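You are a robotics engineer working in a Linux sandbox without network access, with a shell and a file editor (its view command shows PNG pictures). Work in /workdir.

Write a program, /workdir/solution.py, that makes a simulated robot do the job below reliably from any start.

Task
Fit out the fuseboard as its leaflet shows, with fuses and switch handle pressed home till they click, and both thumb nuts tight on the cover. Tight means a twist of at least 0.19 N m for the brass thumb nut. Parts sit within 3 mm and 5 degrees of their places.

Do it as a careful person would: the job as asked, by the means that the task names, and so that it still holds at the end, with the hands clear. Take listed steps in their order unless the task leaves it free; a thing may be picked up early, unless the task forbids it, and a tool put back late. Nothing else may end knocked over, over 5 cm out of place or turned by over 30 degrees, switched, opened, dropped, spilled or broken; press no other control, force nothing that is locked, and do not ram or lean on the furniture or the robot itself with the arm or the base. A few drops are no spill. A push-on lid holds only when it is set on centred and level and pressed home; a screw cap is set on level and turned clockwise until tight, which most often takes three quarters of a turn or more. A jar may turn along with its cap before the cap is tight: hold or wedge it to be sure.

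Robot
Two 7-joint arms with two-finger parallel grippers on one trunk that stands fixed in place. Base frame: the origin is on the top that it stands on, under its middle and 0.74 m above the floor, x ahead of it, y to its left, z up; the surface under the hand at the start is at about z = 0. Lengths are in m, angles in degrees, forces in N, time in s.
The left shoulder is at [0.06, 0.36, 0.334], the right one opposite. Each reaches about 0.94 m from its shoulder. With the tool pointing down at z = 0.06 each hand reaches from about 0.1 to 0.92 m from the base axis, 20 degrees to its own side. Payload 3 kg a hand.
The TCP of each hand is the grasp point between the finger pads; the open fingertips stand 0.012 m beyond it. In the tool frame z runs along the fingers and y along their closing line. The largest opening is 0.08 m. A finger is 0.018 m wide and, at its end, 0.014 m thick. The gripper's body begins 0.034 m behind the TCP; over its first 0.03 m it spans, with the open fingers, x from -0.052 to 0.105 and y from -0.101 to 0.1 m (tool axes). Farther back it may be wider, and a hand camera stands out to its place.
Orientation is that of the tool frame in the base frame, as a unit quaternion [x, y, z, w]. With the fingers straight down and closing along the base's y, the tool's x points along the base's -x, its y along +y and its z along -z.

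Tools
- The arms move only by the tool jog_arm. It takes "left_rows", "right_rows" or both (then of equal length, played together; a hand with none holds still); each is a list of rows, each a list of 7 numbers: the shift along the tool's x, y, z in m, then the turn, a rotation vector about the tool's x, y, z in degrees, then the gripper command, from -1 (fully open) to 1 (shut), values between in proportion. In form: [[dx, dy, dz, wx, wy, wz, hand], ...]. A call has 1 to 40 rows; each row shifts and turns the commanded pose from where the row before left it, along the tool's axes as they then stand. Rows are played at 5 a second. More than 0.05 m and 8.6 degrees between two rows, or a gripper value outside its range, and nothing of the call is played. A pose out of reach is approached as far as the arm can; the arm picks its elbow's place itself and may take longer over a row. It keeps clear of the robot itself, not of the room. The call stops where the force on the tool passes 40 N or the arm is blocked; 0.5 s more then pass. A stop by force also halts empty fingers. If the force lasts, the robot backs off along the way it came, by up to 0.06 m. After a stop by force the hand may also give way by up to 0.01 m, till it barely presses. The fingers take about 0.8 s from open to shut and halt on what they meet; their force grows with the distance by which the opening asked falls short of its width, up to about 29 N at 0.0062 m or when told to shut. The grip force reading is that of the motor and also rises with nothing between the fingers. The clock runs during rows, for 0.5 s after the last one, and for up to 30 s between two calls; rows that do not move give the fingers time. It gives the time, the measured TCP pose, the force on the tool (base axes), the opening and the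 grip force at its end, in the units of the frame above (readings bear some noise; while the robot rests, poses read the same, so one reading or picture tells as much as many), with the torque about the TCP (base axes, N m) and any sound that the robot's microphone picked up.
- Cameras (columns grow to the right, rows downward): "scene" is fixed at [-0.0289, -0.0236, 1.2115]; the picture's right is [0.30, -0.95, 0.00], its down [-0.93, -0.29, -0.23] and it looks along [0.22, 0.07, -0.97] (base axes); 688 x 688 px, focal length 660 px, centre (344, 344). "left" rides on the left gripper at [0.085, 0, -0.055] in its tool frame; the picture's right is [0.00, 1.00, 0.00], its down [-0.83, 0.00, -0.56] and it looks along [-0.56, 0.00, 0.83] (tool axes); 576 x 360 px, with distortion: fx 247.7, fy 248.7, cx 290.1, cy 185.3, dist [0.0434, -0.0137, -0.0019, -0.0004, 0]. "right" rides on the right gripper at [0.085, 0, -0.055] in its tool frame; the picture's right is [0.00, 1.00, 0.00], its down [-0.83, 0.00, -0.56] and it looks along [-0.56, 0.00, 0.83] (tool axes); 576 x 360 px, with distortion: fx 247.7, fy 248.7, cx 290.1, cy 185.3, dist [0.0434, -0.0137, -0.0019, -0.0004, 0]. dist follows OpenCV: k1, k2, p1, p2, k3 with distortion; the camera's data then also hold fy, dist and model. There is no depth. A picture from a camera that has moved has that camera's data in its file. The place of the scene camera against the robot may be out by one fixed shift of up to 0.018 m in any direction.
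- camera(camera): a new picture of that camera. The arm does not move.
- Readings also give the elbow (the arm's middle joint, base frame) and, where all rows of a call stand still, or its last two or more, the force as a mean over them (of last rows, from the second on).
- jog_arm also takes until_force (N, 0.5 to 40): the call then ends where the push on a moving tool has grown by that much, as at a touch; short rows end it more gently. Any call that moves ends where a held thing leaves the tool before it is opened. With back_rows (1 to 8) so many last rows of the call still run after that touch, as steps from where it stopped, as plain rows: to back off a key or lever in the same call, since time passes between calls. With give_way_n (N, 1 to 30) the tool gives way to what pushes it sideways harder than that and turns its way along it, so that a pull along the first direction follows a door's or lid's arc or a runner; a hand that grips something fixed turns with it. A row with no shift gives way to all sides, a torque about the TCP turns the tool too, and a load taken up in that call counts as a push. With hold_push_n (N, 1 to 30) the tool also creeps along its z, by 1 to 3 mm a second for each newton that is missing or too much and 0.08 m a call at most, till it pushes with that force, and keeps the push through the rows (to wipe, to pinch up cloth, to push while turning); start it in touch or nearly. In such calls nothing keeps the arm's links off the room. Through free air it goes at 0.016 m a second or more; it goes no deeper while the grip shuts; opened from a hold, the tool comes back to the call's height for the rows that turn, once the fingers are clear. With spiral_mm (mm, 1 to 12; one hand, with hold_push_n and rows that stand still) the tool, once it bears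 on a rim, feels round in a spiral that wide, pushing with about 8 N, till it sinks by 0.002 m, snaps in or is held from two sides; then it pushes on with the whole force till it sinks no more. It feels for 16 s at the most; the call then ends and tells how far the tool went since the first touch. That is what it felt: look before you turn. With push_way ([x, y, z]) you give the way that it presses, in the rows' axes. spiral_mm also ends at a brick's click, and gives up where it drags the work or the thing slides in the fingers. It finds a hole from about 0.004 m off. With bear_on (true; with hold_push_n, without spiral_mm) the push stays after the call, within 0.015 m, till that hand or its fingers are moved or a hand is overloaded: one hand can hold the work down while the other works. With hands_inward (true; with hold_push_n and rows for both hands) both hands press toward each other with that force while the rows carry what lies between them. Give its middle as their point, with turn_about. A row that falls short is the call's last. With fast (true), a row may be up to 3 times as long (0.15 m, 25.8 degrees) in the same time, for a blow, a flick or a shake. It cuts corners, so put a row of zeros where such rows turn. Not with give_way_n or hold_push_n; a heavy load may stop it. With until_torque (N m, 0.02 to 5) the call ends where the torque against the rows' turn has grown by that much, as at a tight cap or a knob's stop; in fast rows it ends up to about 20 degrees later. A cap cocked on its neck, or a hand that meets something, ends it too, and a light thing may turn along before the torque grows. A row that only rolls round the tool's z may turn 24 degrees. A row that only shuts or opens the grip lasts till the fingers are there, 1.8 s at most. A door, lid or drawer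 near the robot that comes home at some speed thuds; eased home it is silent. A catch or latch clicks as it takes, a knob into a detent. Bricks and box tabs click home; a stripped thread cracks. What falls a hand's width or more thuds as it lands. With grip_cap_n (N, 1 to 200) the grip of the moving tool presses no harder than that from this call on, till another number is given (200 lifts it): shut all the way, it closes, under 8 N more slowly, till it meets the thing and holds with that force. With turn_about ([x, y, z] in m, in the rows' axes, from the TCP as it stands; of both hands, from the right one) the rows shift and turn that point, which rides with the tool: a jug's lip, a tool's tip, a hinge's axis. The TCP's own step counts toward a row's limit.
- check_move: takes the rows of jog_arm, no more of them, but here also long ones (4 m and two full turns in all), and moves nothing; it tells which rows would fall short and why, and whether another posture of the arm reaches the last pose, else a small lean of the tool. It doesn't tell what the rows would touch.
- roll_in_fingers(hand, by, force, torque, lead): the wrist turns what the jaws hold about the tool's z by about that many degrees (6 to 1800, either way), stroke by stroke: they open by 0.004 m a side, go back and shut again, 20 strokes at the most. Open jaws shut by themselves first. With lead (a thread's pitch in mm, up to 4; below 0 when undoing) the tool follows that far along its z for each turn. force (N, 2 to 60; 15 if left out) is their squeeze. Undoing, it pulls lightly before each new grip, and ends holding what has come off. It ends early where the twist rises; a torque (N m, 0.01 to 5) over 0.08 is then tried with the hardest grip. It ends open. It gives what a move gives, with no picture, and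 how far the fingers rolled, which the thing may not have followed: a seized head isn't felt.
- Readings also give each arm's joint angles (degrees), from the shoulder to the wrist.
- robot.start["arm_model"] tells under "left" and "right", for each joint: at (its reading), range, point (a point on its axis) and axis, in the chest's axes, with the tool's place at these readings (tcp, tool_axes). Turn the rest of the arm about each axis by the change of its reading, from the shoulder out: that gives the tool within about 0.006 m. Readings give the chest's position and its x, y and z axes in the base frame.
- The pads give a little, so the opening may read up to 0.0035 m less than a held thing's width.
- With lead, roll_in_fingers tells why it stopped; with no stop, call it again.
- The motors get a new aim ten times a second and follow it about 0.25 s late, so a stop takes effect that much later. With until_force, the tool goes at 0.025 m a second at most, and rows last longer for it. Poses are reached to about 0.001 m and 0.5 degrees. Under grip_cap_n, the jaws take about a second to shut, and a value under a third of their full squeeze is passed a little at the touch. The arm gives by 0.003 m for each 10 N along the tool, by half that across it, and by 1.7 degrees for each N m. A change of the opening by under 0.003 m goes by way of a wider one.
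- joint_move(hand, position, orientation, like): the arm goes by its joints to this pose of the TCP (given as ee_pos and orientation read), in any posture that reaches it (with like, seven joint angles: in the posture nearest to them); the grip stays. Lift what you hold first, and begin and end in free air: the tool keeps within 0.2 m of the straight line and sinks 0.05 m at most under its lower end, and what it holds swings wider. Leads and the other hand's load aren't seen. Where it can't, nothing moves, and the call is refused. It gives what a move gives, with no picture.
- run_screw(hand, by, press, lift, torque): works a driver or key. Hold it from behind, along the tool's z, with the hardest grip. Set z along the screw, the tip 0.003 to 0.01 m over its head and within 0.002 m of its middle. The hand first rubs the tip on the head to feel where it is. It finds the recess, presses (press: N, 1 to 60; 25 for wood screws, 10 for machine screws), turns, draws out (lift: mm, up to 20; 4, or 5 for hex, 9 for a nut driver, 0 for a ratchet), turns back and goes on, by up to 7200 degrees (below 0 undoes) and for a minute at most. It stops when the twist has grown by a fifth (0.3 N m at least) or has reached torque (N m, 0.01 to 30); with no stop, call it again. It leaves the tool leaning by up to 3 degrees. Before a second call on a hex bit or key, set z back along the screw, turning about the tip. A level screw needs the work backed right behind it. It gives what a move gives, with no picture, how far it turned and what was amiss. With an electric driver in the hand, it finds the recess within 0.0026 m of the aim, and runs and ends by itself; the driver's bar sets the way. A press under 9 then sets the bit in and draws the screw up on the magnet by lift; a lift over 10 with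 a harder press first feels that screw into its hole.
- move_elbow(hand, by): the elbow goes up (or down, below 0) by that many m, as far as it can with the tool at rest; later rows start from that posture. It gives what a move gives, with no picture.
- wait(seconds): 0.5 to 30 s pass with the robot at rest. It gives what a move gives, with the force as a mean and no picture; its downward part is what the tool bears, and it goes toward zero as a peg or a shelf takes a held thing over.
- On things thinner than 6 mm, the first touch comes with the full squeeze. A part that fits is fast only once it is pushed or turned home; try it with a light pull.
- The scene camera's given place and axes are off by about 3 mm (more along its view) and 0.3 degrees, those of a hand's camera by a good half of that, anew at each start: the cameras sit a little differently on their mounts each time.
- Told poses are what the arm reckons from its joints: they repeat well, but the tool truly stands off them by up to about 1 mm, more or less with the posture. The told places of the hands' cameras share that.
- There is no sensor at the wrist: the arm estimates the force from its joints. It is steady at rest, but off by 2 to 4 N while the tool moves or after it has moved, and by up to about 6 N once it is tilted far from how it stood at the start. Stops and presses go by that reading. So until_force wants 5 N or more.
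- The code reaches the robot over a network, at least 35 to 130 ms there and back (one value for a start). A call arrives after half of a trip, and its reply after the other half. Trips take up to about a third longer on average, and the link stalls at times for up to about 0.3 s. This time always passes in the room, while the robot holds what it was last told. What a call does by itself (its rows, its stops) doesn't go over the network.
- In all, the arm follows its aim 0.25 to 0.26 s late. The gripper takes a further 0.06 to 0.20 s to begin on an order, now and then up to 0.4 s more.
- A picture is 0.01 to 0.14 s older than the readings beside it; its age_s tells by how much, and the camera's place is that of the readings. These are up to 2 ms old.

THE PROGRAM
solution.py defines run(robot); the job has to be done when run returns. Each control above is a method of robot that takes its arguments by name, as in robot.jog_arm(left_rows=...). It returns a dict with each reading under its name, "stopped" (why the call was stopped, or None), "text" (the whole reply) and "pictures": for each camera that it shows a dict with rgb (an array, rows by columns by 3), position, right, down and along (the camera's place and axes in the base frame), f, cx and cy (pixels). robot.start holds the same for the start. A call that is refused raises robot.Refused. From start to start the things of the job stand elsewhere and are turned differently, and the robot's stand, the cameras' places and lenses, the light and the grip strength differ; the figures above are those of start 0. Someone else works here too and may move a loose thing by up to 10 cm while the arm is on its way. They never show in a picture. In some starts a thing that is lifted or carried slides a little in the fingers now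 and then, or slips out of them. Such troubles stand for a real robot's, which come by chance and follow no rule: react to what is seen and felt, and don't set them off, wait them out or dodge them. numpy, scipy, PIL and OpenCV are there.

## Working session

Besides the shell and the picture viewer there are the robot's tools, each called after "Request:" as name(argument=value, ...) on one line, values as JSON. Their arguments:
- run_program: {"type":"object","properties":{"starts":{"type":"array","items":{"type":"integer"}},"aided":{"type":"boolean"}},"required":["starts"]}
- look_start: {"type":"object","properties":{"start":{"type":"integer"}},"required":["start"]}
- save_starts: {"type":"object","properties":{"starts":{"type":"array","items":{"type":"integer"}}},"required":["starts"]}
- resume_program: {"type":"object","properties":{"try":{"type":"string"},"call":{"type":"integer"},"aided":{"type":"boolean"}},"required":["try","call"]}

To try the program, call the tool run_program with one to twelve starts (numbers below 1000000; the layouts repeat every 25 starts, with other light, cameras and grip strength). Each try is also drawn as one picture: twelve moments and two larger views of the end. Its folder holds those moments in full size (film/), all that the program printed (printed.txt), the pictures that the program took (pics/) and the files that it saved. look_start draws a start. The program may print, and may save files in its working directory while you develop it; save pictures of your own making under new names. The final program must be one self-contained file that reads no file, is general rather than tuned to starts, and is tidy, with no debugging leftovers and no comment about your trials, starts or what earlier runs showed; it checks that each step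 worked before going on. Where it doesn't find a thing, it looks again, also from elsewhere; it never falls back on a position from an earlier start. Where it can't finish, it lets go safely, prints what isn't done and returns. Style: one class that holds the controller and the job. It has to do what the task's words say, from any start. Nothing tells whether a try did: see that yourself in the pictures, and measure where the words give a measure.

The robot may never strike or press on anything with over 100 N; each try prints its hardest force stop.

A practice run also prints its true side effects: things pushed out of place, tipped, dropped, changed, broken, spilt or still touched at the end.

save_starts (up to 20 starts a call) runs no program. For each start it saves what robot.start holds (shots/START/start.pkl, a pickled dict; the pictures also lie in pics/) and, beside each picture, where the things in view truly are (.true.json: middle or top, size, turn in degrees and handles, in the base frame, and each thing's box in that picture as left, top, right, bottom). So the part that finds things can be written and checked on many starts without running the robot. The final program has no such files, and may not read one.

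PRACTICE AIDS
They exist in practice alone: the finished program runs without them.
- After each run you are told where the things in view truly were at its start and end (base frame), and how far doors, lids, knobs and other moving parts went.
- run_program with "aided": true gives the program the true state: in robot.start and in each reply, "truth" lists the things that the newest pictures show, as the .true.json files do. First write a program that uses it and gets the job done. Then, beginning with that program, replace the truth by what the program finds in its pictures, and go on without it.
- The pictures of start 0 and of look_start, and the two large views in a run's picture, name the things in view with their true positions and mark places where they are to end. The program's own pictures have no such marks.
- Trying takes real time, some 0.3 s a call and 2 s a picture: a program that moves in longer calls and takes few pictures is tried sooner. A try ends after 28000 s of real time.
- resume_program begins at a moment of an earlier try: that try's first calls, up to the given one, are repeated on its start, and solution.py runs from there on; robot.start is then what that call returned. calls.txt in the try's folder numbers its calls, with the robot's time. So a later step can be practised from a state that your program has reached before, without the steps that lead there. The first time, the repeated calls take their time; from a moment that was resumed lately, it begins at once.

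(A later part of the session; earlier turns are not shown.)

```bash
cd /workdir; cat runs/026_start20/log.txt | cut -c1-260
```

```text
/workdir/runs/026_start20
start -71.0
grip 0.15 th 0.1 [None, None, None, None] -71.0
grip 0.15 th 0.15 [None, None, None, None] -71.0
grip 0.15 th 0.2 [None, None, None, None] -71.0
grip 0.15 th 0.25 [None, None, None, None] -71.0
grip 1 th 0.19 [1, 1, 3, 1] -71.0
grip 1 th 0.25 [None, None, 38, 35] -73.0
grip 1 th 0.3 [None, None, None, None] -74.0
grip 1 th 0.35 [None, None, None, None] -76.0
grip 1 th 0.4 [None, None, None, None] -77.0
grip 1 th 0.45 [None, None, None, None] -78.0
roll 0.19 the twist at the wrist rose to the torque asked for 2.0 2 12.7 -78.0 6 [0.2838, -0.129, 0.123]
roll 0.2 the twist at the wrist rose to the torque asked for 1.0 2 12.6 -78.0 1 [0.284, -0.129, 0.1226]
roll 0.21 None 40.0 1 5.5 -78.0 40 [0.2844, -0.1286, 0.1224]
roll 0.22 the twist at the wrist rose to the torque asked for 2.0 2 13.4 -78.0 15 [0.284, -0.1282, 0.1223]
roll 0.24 the twist at the wrist rose to the torque asked for 1.0 2 12.9 -78.0 10 [0.2841, -0.1283, 0.122]
roll 0.19 the twist at the wrist rose to the torque asked for 1.0 2 12.6 -78.0 2 [0.285, -0.1292, 0.1216]
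roll 0.19 None 40.0 1 5.8 -78.0 40 [0.2849, -0.1294, 0.1216]
roll 0.19 the twist at the wrist rose to the torque asked for 17.0 2 13.5 -78.0 17 [0.2849, -0.1295, 0.1214]
```

```bash
cd /workdir; python dev/sum.py 023_start20 37 80 165 | grep -v REFUSED | head -70; python dev/sum.py 023_start5 456 488 150
```

```text
obs <brown cover (343.0 468.2 -0.0 y177.5 l0.0) 0.63> moved 2.6 0.2
obs <red shield (335.9 -469.2 -0.3 y103.8 l0.0) 0.72>  NEW
obs <blue shield (95.1 -41.3 0.5 y44.7 l0.0) 0.67>  NEW
obs <white shield (442.5 -94.0 0.5 y16.8 l0.0) 0.87>  NEW
obs <green shield (317.1 -399.6 -0.4 y5.9 l0.0) 0.70>  NEW
obs <white shield (209.9 -303.3 -0.3 y166.4 l0.0) 0.88>  NEW
obs <yellow shield (477.2 -183.6 0.5 y158.2 l0.0) 0.73>  NEW
obs <red carrier (423.3 126.8 0.3 y98.2 l0.0) 0.66>  NEW
obs <blue carrier (419.7 -5.4 0.3 y128.3 l0.0) 0.70>  NEW
obs <white carrier (405.7 257.7 0.3 y121.1 l0.0) 0.69>  NEW
obs <green carrier (26.1 155.0 -0.0 y160.3 l0.0) 0.63>  NEW
obs <white carrier (95.3 79.9 0.4 y127.6 l0.0) 0.71>  NEW
obs <yellow carrier (456.7 374.0 0.4 y140.7 l0.0) 0.71>  NEW
obs <orange handle (515.5 -377.1 -0.1 y96.7 l0.0) 0.75>  NEW
obs <brass nut (151.7 -242.8 0.1 y0.0 l0.0) 0.76>  NEW
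obs <brass nut (400.5 -377.5 -0.2 y0.0 l0.0) 0.77>  NEW
observe took 50.6
<None board (285.2 -50.0 -0.0 y-89.9 l0.0) 0.00>
<brown cover (343.0 468.2 -0.0 y177.5 l0.0) 0.63>
<None rest (242.2 289.7 -0.0 y90.2 l0.0) 0.00>
<None leaflet (629.9 31.8 -0.0 y-91.2 l0.0) 0.00>
<red shield (335.7 -469.2 -0.3 y103.8 l0.0) 0.72>
<blue shield (95.2 -41.3 0.5 y44.7 l0.0) 0.67>
<white shield (442.4 -94.0 0.5 y16.8 l0.0) 0.87>
<green shield (316.9 -399.7 -0.4 y5.9 l0.0) 0.70>
<white shield (209.7 -303.3 -0.3 y166.4 l0.0) 0.88>
<yellow shield (477.1 -183.6 0.5 y158.2 l0.0) 0.73>
<red carrier (423.3 126.7 0.3 y98.0 l0.0) 0.66>
<blue carrier (419.7 -5.4 0.3 y128.3 l0.0) 0.70>
<white carrier (405.7 257.7 0.3 y120.9 l0.0) 0.69>
<green carrier (26.2 154.9 -0.0 y160.1 l0.0) 0.63>
<white carrier (95.4 79.9 0.4 y127.6 l0.0) 0.71>
<yellow carrier (456.6 374.1 0.4 y140.6 l0.0) 0.71>
<orange handle (515.3 -377.2 -0.1 y96.8 l0.0) 0.75>
<brass nut (151.6 -242.7 0.1 y0.1 l0.0) 0.76>
<brass nut (400.4 -377.5 -0.2 y0.1 l0.0) 0.77>
mount left [ 0.1597  3.0411 -3.5879] [-0.0126  0.0752  0.2033]
mount right [-0.5823  0.0861 -4.8203] [-0.022   0.0236 -0.1976]
< survey None 72.1s
CHECKPOINT 37
> install shield -110
< plan_next_move <plan right c3.5 pick(335.9 -469.8 19.8 y-76.2 l170.0) hold(2.9 0.0 19.9 y-180.0 l170.0) open 63.2 to(285.0 60.0 58.5 y90.1 l0.0)> 2.4s
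> fetch <red shield (335.7 -469.2 -0.3 y103.8 l0.0) 0.72> <plan right c3.5 pick(335.9 -469.8 19.8 y-76.2 l170.0) hold(2.9 0.0 19.9 y-180.0 l170.0) open 63.2 to(285.0
#38 t112 joint l   (518.4 447.1 259.6 y63.6 l170.4) F [1.2 -0.4 -0.7] Tz 0.03 w0.0 g19 [-37 -7 29 137 -7 54 -121] off3
#39 t115 joint l   (127.0 766.0 360.2 y-144.5 l179.8) F [0.4 0.1 0.7] Tz -0.05 w0.0 g19 [-79 -25 -1 140 -1 65 -44] off1
#40 t116 r 1  (127.7 -766.0 360.9 y144.5 l179.8) F [2.0 0.1 1.0] Tz 0.07 w63.6 g0
#41 t120 joint r   (447.9 -514.2 185.2 y-76.1 l170.1) F [0.3 -1.1 -0.1] Tz 0.22 w63.6 g0 [40 -12 -66 148 -4 43 -125] off2
obs <red shield (335.2 -469.7 -0.3 y103.7 l0.0) 0.74> moved 0.8 0.1
obs <orange handle (515.3 -379.3 -0.1 y95.0 l0.0) 0.75> moved 2.1 1.9
obs <brass nut (400.1 -378.6 -0.2 y0.1 l0.0) 0.81> moved 1.1 0.0
#44 t123 r 6  (335.2 -470.1 59.9 y-76.2 l170.2) F [-0.8 -1.6 0.2] Tz 0.03 w63.6 g0
obs <red shield (279.5 -454.9 0.4 y103.4 l0.0) 0.87> moved 57.6 0.3
obs <green shield (316.2 -399.4 -0.2 y5.5 l0.0) 0.81> moved 0.8 0.4
#46 t125 r 7  (447.0 -514.2 185.3 y-76.2 l170.0) F [-0.4 -0.3 0.2] Tz 0.17 w63.6 g0
< fetch False
< plan_next_move <plan left c3.2 pick(279.2 -453.7 20.7 y-76.6 l160.0) hold(-5.7 -0.0 19.5 y180.0 l160.0) open 63.2 to(285.0 60.0 58.5 y-89.9 l0.0)> 1.9s
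> fetch <red shield (279.5 -454.9 0.4 y103.4 l0.0) 0.87> <plan left c3.2 pick(279.2 -453.7 20.7 y-76.6 l160.0) hold(-5.7 -0.0 19.5 y180.0 l160.0) open 63.2 to(285.0 
#47 t130 joint r   (132.0 -731.8 294.8 y151.6 l147.1) F [-0.4 0.1 0.3] Tz 0.28 w63.6 g0 [-23 -12 -58 130 0 89 -44] off1
#48 t131 l 1  (127.8 766.2 360.6 y-144.6 l179.7) F [1.0 -0.6 -0.7] Tz 0.01 w63.6 g0
#49 t134 joint l   (472.1 380.0 360.8 y68.7 l179.8) F [-0.3 0.1 0.0] Tz -0.1 w63.6 g0 [-4 -25 1 140 0 65 -114] off1
#50 t136 joint l   (601.1 -32.5 337.3 y-3.0 l170.2) F [0.4 0.7 -0.8] Tz -0.17 w63.6 g0 [37 16 -1 100 2 55 -149] off0
#51 t138 joint l   (499.5 -273.2 273.8 y-39.1 l165.2) F [1.1 -1.6 -0.1] Tz -0.09 w63.6 g0 [55 36 0 80 2 50 -166] off2
#52 t139 joint l   (402.7 -375.6 232.3 y-57.5 l162.6) F [1.0 -0.7 -0.5] Tz -0.15 w63.6 g0 [67 46 -4 70 5 47 -176] off1
#53 check left hand would fall short: row 6 (row 6: the arm would meet the other arm; short by 0.026 m and 3.0 degrees; no clear posture reaches the last pose from h
TRAVEL FAILED left [  77.   56.   -3.   60.    4.   44. -184.] from [  67.   46.   -4.   70.    5.   47. -176.]
< fetch False
< plan_next_move <plan left c3.2 pick(279.2 -453.7 20.7 y103.4 l160.0) hold(5.7 0.0 19.5 y-0.0 l160.0) open 63.2 to(285.0 60.0 58.5 y-89.9 l0.0)> 1.9s
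> fetch <red shield (279.5 -454.9 0.4 y103.4 l0.0) 0.87> <plan left c3.2 pick(279.2 -453.7 20.7 y103.4 l160.0) hold(5.7 0.0 19.5 y-0.0 l160.0) open 63.2 to(285.0 60.
#54 t143 l 1  (402.8 -375.5 231.4 y-57.3 l162.4) F [0.9 -0.2 -0.2] Tz -0.09 w63.6 g0
#55 t146 joint l   (343.8 -418.3 208.1 y22.6 l161.5) F [0.4 -0.7 -0.7] Tz -0.08 w63.6 g0 [72 51 -4 65 5 46 -90] off1
#456 t691 r 3  (339.2 -15.8 184.9 y-90.0 l179.6) F [0.3 -2.6 1.0] Tz -0.25 w27.3 g0
< insert True
< install <orange handle (339.6 -13.2 70.5 y90.1 l0.0) 0.88>
CHECKPOINT 456
> install cover -30
< plan_next_move <plan left c2.1 pick(400.9 439.3 66.5 y89.8 l180.0) hold(-0.0 0.0 66.5 y-0.0 l180.0) open 23.0 to(339.4 146.8 58.5 y90.1 l0.0)>
> fetch <brown cover (400.9 439.3 -0.0 y89.8 l0.0) 0.00> <plan left c2.1 pick(400.9 439.3 66.5 y89.8 l180.0) hold(-0.0 0.0 66.5 y-0.0 l180.0) open 23.
#457 t695 joint r   (484.8 -466.2 196.4 y-150.8 l161.1) F [-0.9 -0.3 1.1] Tz -0.05 w27.3 g0 [-46 4 31 134 1 62 -43] off6
#458 t699 joint r   (139.0 -785.9 282.0 y151.2 l146.1) F [-0.3 -1.9 0.8] Tz -0.24 w27.3 g0 [-149 10 68 120 1 89 -46] off5
#459 t701 l 1  (129.7 723.5 295.5 y-151.5 l147.1) F [-0.3 2.3 0.3] Tz -0.02 w23.1 g0
#460 t704 joint l   (401.3 439.2 206.3 y89.8 l179.8) F [-0.5 1.8 1.3] Tz -0.07 w23.1 g0 [-56 -31 47 162 32 45 -127] off4
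obs <brown cover (400.8 439.2 -0.3 y90.0 l0.0) 0.62> moved 0.3 0.2
#463 t706 l 4  (401.0 438.9 106.1 y90.0 l179.8) F [0.0 0.2 0.4] Tz -0.06 w23.1 g0
obs <brown cover (400.7 437.8 -0.7 y90.1 l0.0) 0.52> moved 1.4 0.1
#465 t708 l 9 uf9 (400.6 437.3 65.5 y90.2 l179.8) F [1.2 0.2 0.2] Tz -0.02 w23.1 g0
#466 t709 l 1  (400.7 437.2 65.5 y90.0 l179.8) F [0.6 -1.0 2.8] Tz -0.04 w11.4 g44
#468 t710 l 2  (401.1 437.6 85.9 y90.2 l179.8) F [-0.5 2.3 -1.0] Tz -0.15 w11.4 g45
#469 t712 l 5  (400.5 439.2 206.6 y89.8 l180.0) F [1.1 2.7 0.6] Tz -0.03 w11.4 g45
< fetch True
> insert left (-30.0 0.0 58.5 y0.0 l0.0)
#470 t716 joint l   (339.8 147.1 223.3 y89.8 l179.5) F [0.4 1.7 -0.5] Tz 0.09 w11.4 g45 [37 -25 0 162 1 43 -54] off1
< way_to <way (339.7 146.8 124.3 y90.1 l179.8)>
< measure_load <ns>  hold (0.2 -0.3 65.8 y0.0 l179.8) score 0.54 TRUE err [ 0.3 -2.   0. ] yaw -90.0 tilt 0 z [0.157 0.223]
< measure_board (339.4 116.8 0.0 y-89.9 l0.0)  score 0.37
#473 t717 l 3  (339.8 146.9 193.6 y89.8 l179.5) F [-0.8 1.4 -1.0] Tz -0.1 w11.4 g44
< measure_load <ns>  hold (0.2 -0.3 65.8 y0.0 l179.8) score 0.56 TRUE err [-0.7 -2.2  0.3] yaw -90.0 tilt 0 z [0.127 0.194]
< measure_board (339.4 116.8 0.0 y-89.9 l0.0)  score 0.37
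#475 t718 l 1  (340.1 146.9 187.6 y89.8 l179.6) F [-0.6 1.9 -1.4] Tz -0.12 w11.4 g45
> press_home left (339.7 146.8 124.3 y90.1 l179.8) False
#476 t722 l 22 uf7 (340.0 145.8 137.9 y89.8 l179.5) F [-0.4 1.4 -1.7] Tz -0.1 w11.4 g45 STOP stopped in row 19 (left hand): the force on the t
> feel_for_seat left 9
#477 t728 l 3  (340.3 143.0 123.6 y90.2 l179.7) F [-0.8 2.9 4.8] Tz -0.09 w11.4 g45 STOP stopped in row 3 (left hand): it sank and bears again
< feel_for_seat None
#478 t729 l 3  (341.1 142.6 123.6 y90.2 l179.6) F [-3.0 4.7 14.1] Tz -0.13 w11.4 g45
< press_home False
#479 t732 l 10  (339.9 143.3 193.3 y90.2 l179.7) F [0.2 1.4 1.4] Tz -0.22 w11.4 g45
< measure_load <ns>  hold (0.2 -0.3 65.8 y0.0 l179.8) score 0.60 TRUE err [-0.4 -2.8  0. ] yaw -90.0 tilt 0 z [0.128 0.193]
< measure_board (339.4 116.8 0.0 y-89.9 l0.0)  score 0.37
#481 t732 l 1  (339.3 147.2 187.4 y90.2 l179.7) F [-0.4 0.7 -0.9] Tz 0.21 w11.4 g45
> press_home left (339.7 146.8 124.3 y90.1 l179.8) False
#482 t737 l 22 uf7 (339.9 145.9 137.6 y89.9 l179.6) F [-0.7 -2.3 0.3] Tz -0.12 w11.4 g45 STOP stopped in row 19 (left hand): the force on the 
> feel_for_seat left 9
#483 t742 l 3  (339.5 144.0 123.5 y90.5 l179.7) F [0.1 0.5 1.0] Tz -0.04 w11.4 g45 STOP stopped in row 3 (left hand): it sank and bears again,
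< feel_for_seat None
< press_home True
#484 t742 l 1  (339.5 143.9 123.5 y90.5 l179.8) F [1.2 1.6 0.7] Tz -0.32 w11.4 g45
#485 t743 l 1  (339.6 143.9 123.5 y90.5 l179.8) F [-0.2 1.6 1.5] Tz -0.12 w23.4 g0
#486 t745 l 3  (339.9 143.2 168.6 y90.5 l179.7) F [-1.2 0.4 2.5] Tz -0.13 w23.4 g0
> is_seated left <brown cover None 0.60> (-30.0 0.0 58.5 y180.0 l0.0)
< measure_board (339.9 114.8 0.6 y-90.1 l0.1)  score 0.71
< is_seated True  <brown cover (339.4 146.8 58.5 y90.1 l0.0) 0.73>TRUE err [-0.6  0.8  0. ] yaw -90.0 tilt 0 z [0.058 0.123]
#488 t746 l 3  (339.7 146.5 223.2 y90.0 l179.8) F [-0.6 0.4 1.5] Tz -0.1 w23.4 g0
< insert True
< install <brown cover (339.4 146.8 58.5 y90.1 l0.0) 0.73> 1.3s
CHECKPOINT 488
> install nut -140
< plan_next_move <plan left c1.8 pick(214.4 -94.0 18.5 y104.9 l170.0) hold(-3.1 0.0 17.9 y104.8 l170.0) open 35.8 to(339.2 256.8 114.3 y60.1 l0.0)> 8.
> fetch <brass nut (214.4 -93.9 0.4 y-0.1 l0.0) 0.67> <plan left c1.8 pick(214.4 -94.0 18.5 y104.9 l170.0) hold(-3.1 0.0 17.9 y104.8 l170.0) open 35.8
```

```bash
cd /workdir; python dev/sum.py 023_start9 264 345 190 | grep -v "^<\|^>" ; grep -h "< measure_load\|< is_seated" runs/023_start{0,20,9,5}/log.txt | grep "hold (.* 6[0-9]\.. \|cover" | cut -c1-200
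```

```text
#264 t419 r 4  (304.0 141.9 184.8 y-96.0 l169.9) F [0.1 0.3 0.0] Tz 0.01 w63.6 g0
CHECKPOINT 264
#265 t429 joint l   (133.7 736.1 294.5 y-151.6 l146.9) F [1.9 -1.2 -1.5] Tz -0.19 w38.1 g0 [-20 -11 -60 129 0 89 -45] off1
#266 t430 r 1  (304.1 142.0 184.6 y-96.0 l169.9) F [0.0 0.5 -0.7] Tz 0.03 w44.5 g0
#267 t433 joint r   (472.7 -359.7 361.2 y133.3 l179.8) F [1.2 0.3 -0.7] Tz 0.08 w44.5 g0 [0 -25 0 140 0 65 47] off0
#268 t436 joint r   (569.3 87.7 330.6 y147.3 l174.9) F [0.7 2.3 0.1] Tz 0.01 w44.5 g0 [28 21 16 92 -7 62 78] off0
#269 t438 joint r   (313.2 441.3 185.2 y143.7 l158.9) F [-0.3 -1.1 0.4] Tz -0.12 w44.5 g0 [55 66 32 46 -13 60 109] off1
obs <brown cover (402.8 564.6 -0.2 y91.1 l0.0) 0.56> moved 1.0 0.3
obs <red carrier (275.6 441.0 13.8 y38.8 l97.0) 0.70> moved 1.1 0.6
#272 t440 r 5  (256.4 421.9 65.9 y143.3 l158.8) F [-0.4 1.6 -0.4] Tz -0.04 w44.5 g0
obs <red carrier (275.8 441.4 14.1 y39.9 l97.0) 0.75> moved 0.5 1.1
#274 t442 r 8 uf9 (256.8 422.0 25.8 y144.3 l158.8) F [-0.3 1.0 2.4] Tz -0.06 w44.5 g0
#275 t443 r 1  (256.9 421.9 25.8 y144.2 l158.8) F [-0.3 0.4 1.6] Tz -0.09 w27.2 g37
#277 t444 r 2  (256.8 421.8 45.2 y144.2 l158.8) F [0.2 1.8 -2.2] Tz 0.03 w26.9 g37
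#278 t446 r 6  (312.1 439.8 179.3 y143.8 l158.8) F [-1.5 0.2 0.8] Tz -0.19 w0.0 g25 STOP stopped in row 6 (right hand): the held thing left the tool; the commanded pose is now the me
#279 t447 l 1  (133.1 735.7 294.5 y-151.6 l146.7) F [0.2 -0.7 -0.8] Tz -0.28 w0.0 g27
#280 t449 joint r   (644.1 101.6 289.5 y151.3 l170.3) F [-1.1 1.8 1.3] Tz -0.17 w0.0 g26 [24 35 18 79 -5 60 69] off1
#281 t452 joint r   (653.3 -368.6 358.6 y149.7 l176.3) F [0.0 0.6 0.2] Tz 0.0 w0.0 g26 [-4 5 4 109 -2 63 31] off5
#282 t455 joint r   (128.2 -766.9 361.5 y144.5 l179.9) F [1.2 1.4 -0.6] Tz -0.06 w0.0 g26 [-81 -25 0 140 0 65 -45] off0
#283 t458 joint l   (344.9 418.3 287.3 y147.7 l146.1) F [3.2 1.3 -1.1] Tz 0.04 w0.0 g29 [-2 -24 2 150 -17 84 -26] off0
#285 t460 joint l   (326.7 474.9 287.2 y-112.2 l146.1) F [-0.5 0.0 -2.1] Tz -0.18 w0.0 g29 [-32 -25 -3 150 17 84 27] off1
obs <brown cover (402.9 565.1 -0.4 y91.2 l0.0) 0.43> moved 0.5 0.1
obs <red carrier (102.2 470.6 13.7 y-172.2 l97.0) 0.61>  NEW
obs <blue carrier (598.4 513.9 0.1 y125.7 l0.0) 0.67> moved 0.6 1.6
obs <white carrier (99.0 618.8 0.3 y140.0 l0.0) 0.56> moved 0.2 0.7
obs <green carrier (160.2 742.0 0.1 y52.7 l0.0) 0.61> moved 0.2 1.2
obs <white carrier (234.8 578.8 0.4 y58.2 l0.0) 0.69> moved 0.4 0.2
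obs <yellow carrier (506.5 366.0 0.3 y113.1 l0.0) 0.71> moved 0.3 0.1
#287 t463 l 1  (326.7 474.8 287.1 y-112.5 l146.1) F [-1.1 -0.4 -1.1] Tz -0.19 w45.4 g0
#288 t464 joint l   (201.4 483.9 185.0 y-172.2 l127.9) F [0.0 2.7 -2.5] Tz 0.15 w45.4 g0 [-43 -14 18 161 -11 82 -13] off1
obs <red carrier (103.1 470.3 13.7 y-172.4 l97.0) 0.67> moved 0.9 0.2
obs <white carrier (99.3 618.2 0.3 y140.6 l0.0) 0.64> moved 0.7 0.6
#291 t466 l 5  (142.6 475.1 60.9 y-172.4 l127.9) F [0.2 3.2 0.0] Tz 0.24 w45.4 g0
obs <red carrier (102.5 470.2 13.8 y-172.6 l97.0) 0.69> moved 0.6 0.2
#293 t468 l 8 uf9 (142.5 474.9 20.7 y-172.9 l127.9) F [-0.2 3.9 -0.1] Tz 0.12 w45.4 g0
#294 t470 l 1  (142.5 474.9 20.7 y-172.9 l127.9) F [0.0 3.9 -0.2] Tz 0.13 w40.0 g37
#296 t471 l 2  (142.4 475.1 40.6 y-172.9 l127.9) F [-0.5 2.6 -0.8] Tz 0.04 w40.0 g37
#297 t473 l 6  (201.9 483.9 185.3 y-171.9 l128.2) F [-0.2 2.1 -1.0] Tz -0.01 w40.0 g37
#298 t476 joint l   (465.2 309.2 120.2 y-152.7 l144.4) F [1.3 2.1 -2.4] Tz 0.09 w40.0 g36 [30 16 -17 132 -12 65 44] off1
#299 t479 joint l   (474.6 -155.0 184.9 y-150.3 l135.2) F [3.9 -0.5 -1.5] Tz 0.05 w40.0 g37 [105 46 -53 103 -13 48 100] off1
#302 t481 l 5  (511.4 -132.7 70.7 y-150.6 l124.2) F [3.3 -0.2 -3.8] Tz 0.22 w40.0 g37
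#304 t484 l 11 uf8 (510.6 -134.1 48.9 y-150.4 l125.6) F [2.3 -0.7 -2.2] Tz 0.1 w40.0 g36 STOP stopped in row 10 (left hand): the force on the tool changed by as much as was asked; th
#305 t484 l 1  (510.7 -133.9 48.9 y-150.6 l125.6) F [2.6 -0.4 -2.0] Tz 0.11 w40.0 g37
#306 t486 l 1  (511.6 -133.6 49.2 y-150.6 l125.6) F [4.2 0.7 -1.7] Tz 0.08 w52.1 g0
#307 t487 l 5  (510.7 -132.8 89.5 y-150.7 l125.6) F [2.7 1.6 -0.6] Tz -0.11 w52.1 g0
#308 t488 l 4  (474.2 -153.4 185.8 y-150.0 l135.2) F [4.7 0.5 -1.5] Tz -0.08 w52.1 g0
obs <red carrier None 0.00>   LOST
obs <orange handle (456.5 28.5 -1.1 y156.9 l0.0) 0.74> moved 1.7 0.8
#310 t489 r 1  (128.2 -766.9 361.5 y144.5 l179.9) F [-1.0 1.1 0.6] Tz -0.06 w0.0 g26
#311 t493 joint l   (459.7 462.4 360.7 y-138.8 l179.9) F [2.4 2.3 -1.5] Tz 0.01 w52.1 g0 [-14 -25 0 140 0 65 27] off0
#312 t496 joint l   (122.7 708.1 297.2 y-150.5 l147.9) F [0.1 2.0 -1.6] Tz -0.09 w52.1 g0 [-62 -11 -18 134 0 89 -45] off1
#313 t499 joint r   (483.7 -589.5 337.0 y150.9 l163.2) F [-1.0 2.1 1.4] Tz -0.02 w0.0 g25 [-34 -4 2 120 11 77 -6] off2
#314 t502 joint r   (559.9 -141.6 287.0 y156.4 l146.0) F [-2.1 1.0 0.1] Tz -0.1 w0.0 g26 [16 18 0 101 21 89 34] off0
#316 t505 joint r   (533.7 -88.1 287.3 y-103.2 l146.1) F [-0.5 -1.1 -0.4] Tz 0.07 w0.0 g26 [34 18 4 100 -22 90 -33] off3
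obs <red carrier (508.1 -137.8 13.7 y23.8 l97.0) 0.67>  NEW
obs <orange handle (455.8 27.4 -1.1 y154.9 l0.0) 0.80> moved 1.3 2.0
obs <brass nut (500.5 77.1 0.3 y0.3 l0.0) 0.81> moved 0.3 0.0
obs <brass nut (375.0 -86.5 0.1 y0.0 l0.0) 0.82> moved 0.2 0.0
#318 t509 joint r   (494.6 -567.4 336.5 y-158.3 l162.9) F [0.3 0.7 -0.2] Tz -0.19 w0.0 g26 [-11 -4 -10 120 -11 77 -39] off12
#319 t512 joint r   (127.5 -766.4 360.6 y144.4 l179.8) F [1.4 1.6 0.6] Tz -0.15 w0.0 g26 [-80 -25 -1 140 0 65 -45] off1
#320 t512 l 1  (122.8 707.7 297.0 y-150.5 l148.0) F [0.7 1.1 -2.3] Tz -0.24 w52.1 g0
#321 t515 joint l   (459.6 461.0 360.6 y141.4 l179.8) F [2.0 0.4 -0.2] Tz 0.06 w52.1 g0 [-13 -25 -1 140 0 65 -52] off1
#322 t518 joint l   (470.8 -154.0 185.0 y23.7 l128.1) F [3.3 0.3 -1.8] Tz 0.11 w52.1 g0 [84 33 -25 104 -50 54 -59] off3
obs <red carrier (507.8 -138.4 13.7 y24.3 l97.0) 0.68> moved 0.7 0.6
obs <orange handle (455.2 26.6 -1.1 y154.4 l0.0) 0.70> moved 1.0 0.5
#325 t520 l 5  (471.3 -154.4 59.4 y23.9 l128.1) F [3.1 -2.0 0.0] Tz 0.11 w52.1 g0
obs <red carrier (508.2 -137.9 14.0 y24.3 l97.0) 0.76> moved 0.7 0.0
#327 t522 l 8 uf9 (471.1 -154.6 19.6 y24.3 l128.1) F [5.4 -1.6 0.5] Tz 0.26 w52.1 g0
#328 t524 l 1  (471.0 -154.7 19.6 y24.3 l128.1) F [5.9 -2.4 0.8] Tz 0.34 w40.0 g36
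#330 t525 l 2  (470.9 -154.5 39.2 y24.3 l128.1) F [2.5 -0.9 -3.3] Tz 0.11 w40.0 g38
#331 t527 l 6  (471.0 -153.8 184.8 y23.9 l128.2) F [5.6 -1.6 -1.8] Tz 0.25 w40.0 g38
#332 t528 joint l   (463.1 -137.9 115.1 y30.6 l162.2) F [2.7 2.4 -3.1] Tz 0.04 w40.0 g37 [56 39 -2 92 -10 64 -89] off1
#333 t530 joint l   (476.8 -195.7 185.1 y30.3 l135.0) F [0.1 1.3 -2.8] Tz -0.35 w40.0 g37 [30 46 17 79 32 74 -119] off1
#336 t532 l 5  (436.6 -218.6 70.5 y29.7 l135.0) F [-0.4 2.7 -2.7] Tz 0.07 w40.0 g37
#338 t535 l 11 uf8 (437.0 -218.0 40.1 y29.6 l134.9) F [-1.3 2.4 2.7] Tz 0.18 w40.0 g37
#339 t536 l 1  (437.6 -217.4 40.1 y29.7 l135.0) F [-0.8 1.9 -0.9] Tz 0.08 w40.0 g37
#340 t537 l 1  (437.6 -217.4 40.0 y29.8 l135.0) F [-0.4 1.5 -1.0] Tz 0.06 w52.1 g0
#341 t538 l 5  (437.6 -217.6 80.3 y29.8 l135.0) F [-1.0 2.1 1.0] Tz 0.06 w52.1 g0
#342 t540 l 4  (476.4 -195.3 184.7 y29.8 l135.1) F [0.2 0.5 -1.9] Tz -0.15 w52.1 g0
obs <red carrier (427.0 -223.2 -0.2 y-150.2 l0.0) 0.73> moved 2.7 0.2
#344 t544 joint l   (460.8 455.2 360.8 y111.0 l179.8) F [3.6 0.6 -0.8] Tz -0.01 w52.1 g0 [-12 -25 -1 140 -1 65 -82] off2
#345 t546 joint l   (122.6 708.1 297.2 y-150.2 l147.8) F [1.7 1.0 -2.7] Tz -0.14 w52.1 g0 [-62 -11 -19 134 0 89 -45] off0
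    < measure_load <ns>  hold (17.3 -0.4 34.6 y-89.8 l151.9) score 0.68 TRUE err [0.3 0.5 0.6] yaw 60.0 tilt 0 z [0.146, 0.185]
    < measure_load <ns>  hold (17.3 -0.4 34.6 y-89.8 l151.9) score 0.70 TRUE err [0.4 0.5 0.4] yaw 60.0 tilt 0 z [0.029, 0.069]
    < measure_load <ns>  hold (0.0 0.1 66.3 y-0.1 l179.7) score 0.64 TRUE err [-0.7 -1.4  0.1] yaw -121.0 tilt 0 z [0.157, 0.223]
    < measure_load <ns>  hold (0.0 0.1 66.3 y-0.1 l179.7) score 0.67 TRUE err [-0.7 -1.  -0.4] yaw -121.0 tilt 0 z [0.128, 0.193]
    < is_seated True  <brown cover (258.5 117.5 58.5 y58.6 l0.0) 0.72>TRUE err [1.5 1.5 0. ] yaw -121.0 tilt 0 z [0.058, 0.123]
    < measure_load <ns>  hold (-11.2 -0.5 66.8 y0.2 l170.1) score 0.35 TRUE err [-0.7 -1.  -0.4] yaw 91.0 tilt 0 z [0.157, 0.223]
    < measure_load <ns>  hold (-12.5 -0.7 67.5 y0.2 l170.1) score 0.40 TRUE err [-0.5 -2.4 -0.6] yaw 91.0 tilt 0 z [0.128, 0.193]
    < is_seated True  <brown cover (284.0 -19.0 58.5 y90.4 l0.0) 0.70>TRUE err [-1.  0.  0.] yaw 90.0 tilt 0 z [0.058, 0.123]
    < measure_load <ns>  hold (-10.5 0.3 67.4 y180.0 l170.1) score 0.19 TRUE err [ 1.  -0.4 -0.1] yaw 84.0 tilt 0 z [0.158, 0.223]
    < measure_load <ns>  hold (-10.5 0.3 67.4 y180.0 l170.1) score 0.20 TRUE err [-0.2 -0.5 -1.1] yaw 84.0 tilt 0 z [0.128, 0.194]
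    < is_seated True  <brown cover (311.9 215.2 58.5 y-95.9 l0.0) 0.74>TRUE err [-0.1  1.2 -0. ] yaw 84.0 tilt 0 z [0.058, 0.123]
    < measure_load <ns>  hold (0.2 -0.3 65.8 y0.0 l179.8) score 0.54 TRUE err [ 0.3 -2.   0. ] yaw -90.0 tilt 0 z [0.157, 0.223]
    < measure_load <ns>  hold (0.2 -0.3 65.8 y0.0 l179.8) score 0.56 TRUE err [-0.7 -2.2  0.3] yaw -90.0 tilt 0 z [0.127, 0.194]
    < measure_load <ns>  hold (0.2 -0.3 65.8 y0.0 l179.8) score 0.60 TRUE err [-0.4 -2.8  0. ] yaw -90.0 tilt 0 z [0.128, 0.193]
    < is_seated True  <brown cover (339.4 146.8 58.5 y90.1 l0.0) 0.73>TRUE err [-0.6  0.8  0. ] yaw -90.0 tilt 0 z [0.058, 0.123]
    < measure_load <ns>  hold (-2.8 -0.2 17.5 y104.7 l170.0) score 0.69 TRUE err [165.7 421.2 167.6] yaw 60.0 tilt 0 z [0.0, 0.014]
    < measure_load <ns>  hold (-2.8 -0.2 17.5 y104.7 l170.0) score 0.74 TRUE err [163.8 420.9 126.3] yaw 60.0 tilt 0 z [0.0, 0.014]
```

```bash
cd /workdir && wc -l src/*.py && cat build.py && cat src/a_head.py
```

```text
  286 src/a_head.py
  134 src/b_shapes.py
  247 src/c_see.py
  213 src/d_find.py
  868 src/e_class.py
 1748 total
"""build.py [dev [extra.py] [ckNNNN.pkl]]"""
import sys,glob,base64,zlib,re
s=''.join(open(f).read() for f in sorted(glob.glob('/workdir/src/*.py')))
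if len(sys.argv)>1:
    s+=open('/workdir/dev/tail.py').read()
    for a in sys.argv[2:]:
        if a.endswith('.py'): s+='\n'+open(a).read()
        else: s+='\nBLOB=%r\nBLOB_N=%d\n'%(base64.b64encode(zlib.compress(open(a,'rb').read())),int(re.search(r'ck(\d+)',a)[1]))
compile(s,'s','exec'); open('/workdir/solution.py','w').write(s); print(len(s.splitlines()),'lines')
"""Fits out the fuseboard: shields, fuse carriers, switch handle, cover and thumb nuts.

The hand cameras find every thing by fitting its known shape to the edges in their pictures. Grasps and
paths are planned against boxes that stand for the things and the robot. Each part is measured in the
fingers, against the board in the same picture, just before it is seated.
Lengths are in metres, except in the tables of shapes, which are in millimetres.
"""
from itertools import product
from types import SimpleNamespace

import cv2
import numpy as np
from scipy.spatial import ConvexHull
from scipy.spatial.transform import Rotation

MM = 0.001
HANDS = ("left", "right")


# ---------------------------------------------------------------- frames

def frame(rotation=np.eye(3), position=(0, 0, 0)):
    """A 4 x 4 pose, or a stack of them."""
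    shape = np.broadcast_shapes(np.shape(rotation)[:-2], np.shape(position)[:-1])
    pose = np.zeros(shape + (4, 4))
    pose[..., :3, :3], pose[..., :3, 3], pose[..., 3, 3] = rotation, position, 1
    return pose


def shift(x=0.0, y=0.0, z=0.0):
    return frame(position=np.stack(np.broadcast_arrays(x, y, z), -1))


def turn(axis, degrees):
    vector = np.radians(degrees)[..., None] * np.eye(3)["xyz".index(axis)]
    return frame(Rotation.from_rotvec(vector).as_matrix())


def twist(six):
    """The pose for a shift and a rotation vector."""
    return frame(Rotation.from_rotvec(six[3:]).as_matrix(), six[:3])


def inverse(pose):
    back = np.swapaxes(pose[..., :3, :3], -1, -2)
    return frame(back, -(back @ pose[..., :3, 3:])[..., 0])


def apply(pose, points):
    return points @ np.swapaxes(pose[..., :3, :3], -1, -2) + pose[..., None, :3, 3]


def unit(vectors):
    return vectors / np.maximum(np.linalg.norm(vectors, axis=-1, keepdims=True), 1e-12)


def apart(a, b):
    return np.linalg.norm(a[..., :3, 3] - b[..., :3, 3], axis=-1)


def angle(a, b):
    trace = (a[..., :3, :3] * b[..., :3, :3]).sum((-1, -2))
    return np.degrees(np.arccos(np.clip((trace - 1) / 2, -1, 1)))


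def lean(pose):
    """How far the pose's z axis is from upright, in degrees."""
    return np.degrees(np.arccos(np.clip(pose[..., 2, 2], -1, 1)))


def heading(pose):
    return np.degrees(np.arctan2(pose[..., 1, 0], pose[..., 0, 0]))


def pointing_down(position, yaw, pitch=0.0):
    """A tool pose; a positive pitch raises the camera's side of the hand."""
    return frame(position=position) @ turn("z", yaw) @ turn("y", 180.0 + np.asarray(pitch))


def between(a, b, fractions):
    """Poses on the straight way from one pose to another."""
    swing = Rotation.from_matrix(b[:3, :3] @ a[:3, :3].T).as_rotvec() * fractions[:, None]
    return frame(Rotation.from_rotvec(swing).as_matrix() @ a[:3, :3], a[:3, 3] + fractions[:, None] * (b - a)[:3, 3])


def raised(pose, height):
    return shift(z=height) @ pose


def jog_rows(poses, step, command):
    """Rows that lead through the poses in straight lines, and the pose at which they end.

    The robot takes rows to 0.1 mm, so each row makes up for what the rounding of the others has left over.
    """
    rows, reached = [], poses[0]
    for a, b in zip(poses, poses[1:]):
        count = int(max(apart(a, b) / step, angle(a, b) / 8)) + 1
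        for pose in between(a, b, np.arange(1, count + 1) / count):
            move = inverse(reached) @ pose
            offset, swing = move[:3, 3].round(4), Rotation.from_matrix(move[:3, :3]).as_rotvec(degrees=True).round(1)
            rows.append([*offset.tolist(), *swing.tolist(), command])
            reached = reached @ twist(np.append(offset, np.radians(swing)))
    return rows, reached


# ---------------------------------------------------------------- collision boxes

def box(x, y, z, radius=0.0, pose=np.eye(4)):
    """A box over three ranges in mm, grown by a radius: its pose (4 rows) and its sizes (last row)."""
    ranges = np.array([x, y, z], float) * MM
    sizes = np.append(abs(ranges[:, 1] - ranges[:, 0]) / 2, radius * MM)
    return np.vstack([pose @ shift(*ranges.mean(1)), sizes])


def capsule(start, end, radius):
    along = unit(end - start)
    across = unit(np.cross(along, [0.31, 0.59, 0.17]))
    pose = frame(np.column_stack([across, np.cross(along, across), along]), start)
    return box((0, 0), (0, 0), (0, np.linalg.norm(end - start) / MM), radius, pose)


def moved(pose, boxes):
    """The boxes carried by a pose, or by each of a stack of poses."""
    poses = pose[..., None, :, :] @ boxes[..., :4, :]
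    return np.concatenate([poses, np.broadcast_to(boxes[..., 4:, :], poses.shape[:-2] + (1, 4))], -2)


def grown(boxes, by):
    """The boxes with a larger radius, or a smaller one as far as they have any."""
    boxes = boxes.copy()
    boxes[..., 4, 3] = np.maximum(boxes[..., 4, 3] + by, 0)
    return boxes


def box_gaps(a, b):
    """A tight lower bound on the distance within each pair of boxes, from their separating axes."""
    between = inverse(a[:, :4]) @ b[:, :4]
    axes, offset, size_a, size_b = between[:, :3, :3], between[:, :3, 3], a[:, 4, :3], b[:, 4, :3]
    span = abs(axes)
    faces_a = abs(offset) - size_a - np.einsum("nij,nj->ni", span, size_b)
    faces_b = abs(np.einsum("nij,ni->nj", axes, offset)) - size_b - np.einsum("nij,ni->nj", span, size_a)
    one, two = [1, 2, 0], [2, 0, 1]
    edges = (abs(offset[:, two, None] * axes[:, one] - offset[:, one, None] * axes[:, two])
             - size_a[:, one, None] * span[:, two] - size_a[:, two, None] * span[:, one]
             - size_b[:, None, one] * span[:, :, two] - size_b[:, None, two] * span[:, :, one])
    sine = np.sqrt(np.maximum(1 - axes ** 2, 1e-9))
    gaps = np.where(sine > 0.05, edges / sine, -1).max((1, 2))
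    for faces in (faces_a, faces_b):
        gaps = np.maximum(gaps, np.linalg.norm(np.maximum(faces, 0), axis=1) + np.minimum(faces.max(1), 0))
    return gaps - a[:, 4, 3] - b[:, 4, 3]


def clearance(movers, obstacles, enough=0.03):
    """For each set of boxes in a stack, its least distance from the obstacles, capped at enough."""
    flat = movers.reshape(-1, 5, 4)
    outside = abs(apply(inverse(obstacles[:, :4]), flat[:, :3, 3])) - obstacles[:, None, 4, :3]
    rough = np.linalg.norm(np.maximum(outside, 0), axis=2) - obstacles[:, 4, 3:]
    fixed, moving = np.nonzero(rough < np.linalg.norm(flat[:, 4, :3], axis=1) + flat[:, 4, 3] + enough)
    least = np.full(len(flat), float(enough))
    np.minimum.at(least, moving, box_gaps(flat[moving], obstacles[fixed]))
    return least.reshape(movers.shape[:-2]).min(-1)


CAMERA_MOUNT = shift(0.085, 0, -0.055) @ turn("y", -34.17) @ turn("z", 90.0)
NOTHING = np.zeros((0, 5, 4))
TABLE = np.array([box((-2000, 2000), (-2000, 2000), (-500, 0))])
MAST = np.array([box((0, 0), (0, 0), (-50, 40), 53), box((-120, 78), (-29, 29), (84, 108)),
                 capsule(np.array([0, 0, 0.1]), np.array([-0.21, 0, 1.0]), 20)])


def aim_camera(point, distance, yaw, pitch):
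    """The tool pose whose camera looks at a point; at a pitch of 34 degrees it looks straight down."""
    pose = pointing_down((0, 0, 0), yaw, pitch)
    return shift(*(point - (pose @ CAMERA_MOUNT @ shift(z=distance))[:3, 3])) @ pose


def hand_boxes(opening):
    """The hand in the tool frame; the first two boxes are the fingertips."""
    inner = opening / MM / 2
    tips = [box((-9, 9), (side * inner, side * (inner + 14)), (-6, 12)) for side in (1, -1)]
    fingers = [box((-10.5, 10.5), (side * inner, side * (inner + 27)), (-34, -6)) for side in (1, -1)]
    return np.array(tips + fingers + [
        box((-17, 17), (-96, 96), (-60, -39), 5), box((-22, 22), (-93, 93), (-100, -55), 9),
        box((-52, -27), (-16, 16), (-90, -44)), box((20, 90), (-8, 8), (-105, -62)),
        box((-14, 14), (-13, 13), (-26, 0), pose=CAMERA_MOUNT),
        box((0, 0), (0, 0), (-250, -140), 48), box((-45, 30), (-62, 62), (-130, -125), 20)])


# ---------------------------------------------------------------- arm kinematics

REST_POSTURE = np.radians([0, -25, 0, 140, 0, 65, -45])
# The robot refuses to come nearer than this to an arm's base, and about half as near to the other arm.
KEEP_OFF = 0.03


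def arm_chain(model, chest):
    """The joints of an arm, and capsules for its links with the joint that carries each."""
    point, axis = np.array(model["point"]) + chest, unit(np.array(model["axis"]))
    skew = np.cross(np.eye(3), axis[:, None])
    forearm = axis[4] * np.sign(axis[4] @ (point[4] - point[3]))
    foot = point[0] * [1, 1, 0]
    links = [(0, capsule(foot, point[0], 60)),
             (0, capsule(point[1] - 0.07 * axis[1], point[1] + 0.07 * axis[1], 62)),
             (1, capsule(point[1], point[2], 62)),
             (2, capsule(point[3] - 0.06 * axis[3], point[3] + 0.06 * axis[3], 62)),
             (4, capsule(point[4] - 0.36 * forearm, point[4] - 0.2 * forearm, 60)),
             (4, capsule(point[4] - 0.2 * forearm + 0.04 * axis[5], point[4] + 0.075 * axis[5], 48)),
             (4, capsule(point[4] - 0.005 * axis[5], point[4] + 0.075 * axis[5], 52))]
    base = [box((0, 0), (0, 0), (-50, 100), 72, shift(*foot)),
            box((-140, -20), (-80, 80), (0, 20), 14, shift(*foot)), box((-70, 0), (0, 0), (0, 45), 70, shift(*foot))]
    return SimpleNamespace(
        point=point, axis=axis, skew=skew, at=np.radians(model["at"]), limits=np.radians(model["range"]),
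        tool=frame(Rotation.from_matrix(np.transpose(model["tool_axes"])).as_matrix(), model["tcp"] + chest),
        carriers=[joint for joint, _ in links], links=np.array([link for _, link in links]), base=np.array(base))


def joint_motions(arm, postures):
    """How each link has moved from where the arm's model has it."""
    change = (postures - arm.at)[..., None, None]
    rotation = np.eye(3) + np.sin(change) * arm.skew + (1 - np.cos(change)) * (arm.skew @ arm.skew)
    motions = frame(rotation, arm.point - (rotation @ arm.point[..., None])[..., 0])
    for joint in range(1, 7):
        motions[:, joint] = motions[:, joint - 1] @ motions[:, joint]
    return motions


def tool_poses(arm, postures):
    return joint_motions(arm, postures)[:, 6] @ arm.tool


def link_boxes(arm, postures):
    return moved(joint_motions(arm, postures)[:, arm.carriers], arm.links[:, None])[:, :, 0]


def solve_postures(arm, targets, seeds, rounds=30):
    """Damped least squares from each seed to its target; gives the postures and which of them got there."""
    postures = seeds.copy()
    for _ in range(rounds):
        motions = joint_motions(arm, postures)
        tools = motions[:, 6] @ arm.tool
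        points = apply(motions, arm.point[:, None])[:, :, 0]
        axes = (motions[..., :3, :3] @ arm.axis[..., None])[..., 0]
        swing = targets[..., :3, :3] @ tools[:, :3, :3].transpose(0, 2, 1)
        sine = (swing - swing.transpose(0, 2, 1))[:, [2, 0, 1], [1, 2, 0]]
        error = np.hstack([targets[..., :3, 3] - tools[:, :3, 3],
                           0.3 * unit(sine) * np.radians(angle(targets, tools))[:, None]])
        size = np.linalg.norm(error, axis=1)
        rates = np.concatenate([np.cross(axes, tools[:, None, :3, 3] - points), 0.3 * axes], 2)
        room = np.minimum(postures - arm.limits[:, 0], arm.limits[:, 1] - postures)
        weighted = rates * np.clip(room / 0.3, 0.02, 1)[..., None]
        damping = (2e-6 + 0.05 * size ** 2)[:, None, None] * np.eye(6)
        step = (weighted @ np.linalg.solve(rates.transpose(0, 2, 1) @ weighted + damping, error[..., None]))[..., 0]
        step /= np.maximum(1, abs(step).max(1, keepdims=True) / 0.5)
        postures = np.clip(postures + step, arm.limits[:, 0] + 0.035, arm.limits[:, 1] - 0.035)
    return postures, size < 0.0005


def seed_postures(arm, target):
    """Postures that face the target, with the elbow and the wrist swung various ways."""
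    offset = target[:3, 3] - arm.point[0]
    facing = np.arctan2(offset[1], offset[0]) * arm.axis[0, 2]
    seeds = np.radians([[-swing, 5, swing, 150, roll, 30, -45] for swing in (0, -40, 40, -80, 80)
                        for roll in ((0, -130, 130) if abs(swing) < 50 else (0,))])
    seeds[:, 0] += facing
    spins = np.radians(np.arange(-195, 110, 30))
    spun = np.repeat(seeds[:, None], len(spins), 1)
    spun[..., 6] = spins
    misfit = angle(tool_poses(arm, spun.reshape(-1, 7)), target).reshape(len(seeds), -1)
    return spun[np.arange(len(seeds)), misfit.argmin(1)]


def awkwardness(arm, postures):
    """Grows away from the rest posture, near a joint's end and near a straight wrist."""
    room = np.minimum(postures - arm.limits[:, 0], arm.limits[:, 1] - postures)
    return ((postures - REST_POSTURE) ** 2 @ [0.02, 0.1, 0.3, 0.02, 0.25, 0.05, 0.05]
            + (np.maximum(1 - room / 0.2, 0) ** 2).sum(-1) * 2 + 3 * np.exp(-(postures[..., 5] / 0.25) ** 2))


def own_clearance(arm, postures, hand):
    """How far the hand and the wrist stay from the rest of their own arm, and from the room kept round its base."""
    links = link_boxes(arm, postures)
    outer = np.concatenate([moved(tool_poses(arm, postures), hand), links[:, 5:]], 1)
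    pairs = np.array(list(product(range(4, outer.shape[1]), (1, 2))) + [(5, 4), (5, 5), (8, 4), (8, 5)])
    gaps = box_gaps(outer[:, pairs[:, 0]].reshape(-1, 5, 4), links[:, pairs[:, 1]].reshape(-1, 5, 4))
    fixed = np.concatenate([grown(arm.base, KEEP_OFF), grown(arm.links[:1], KEEP_OFF / 2)])
    return np.minimum(gaps.reshape(len(postures), -1).min(1) + 5 * MM, clearance(outer, fixed))
```

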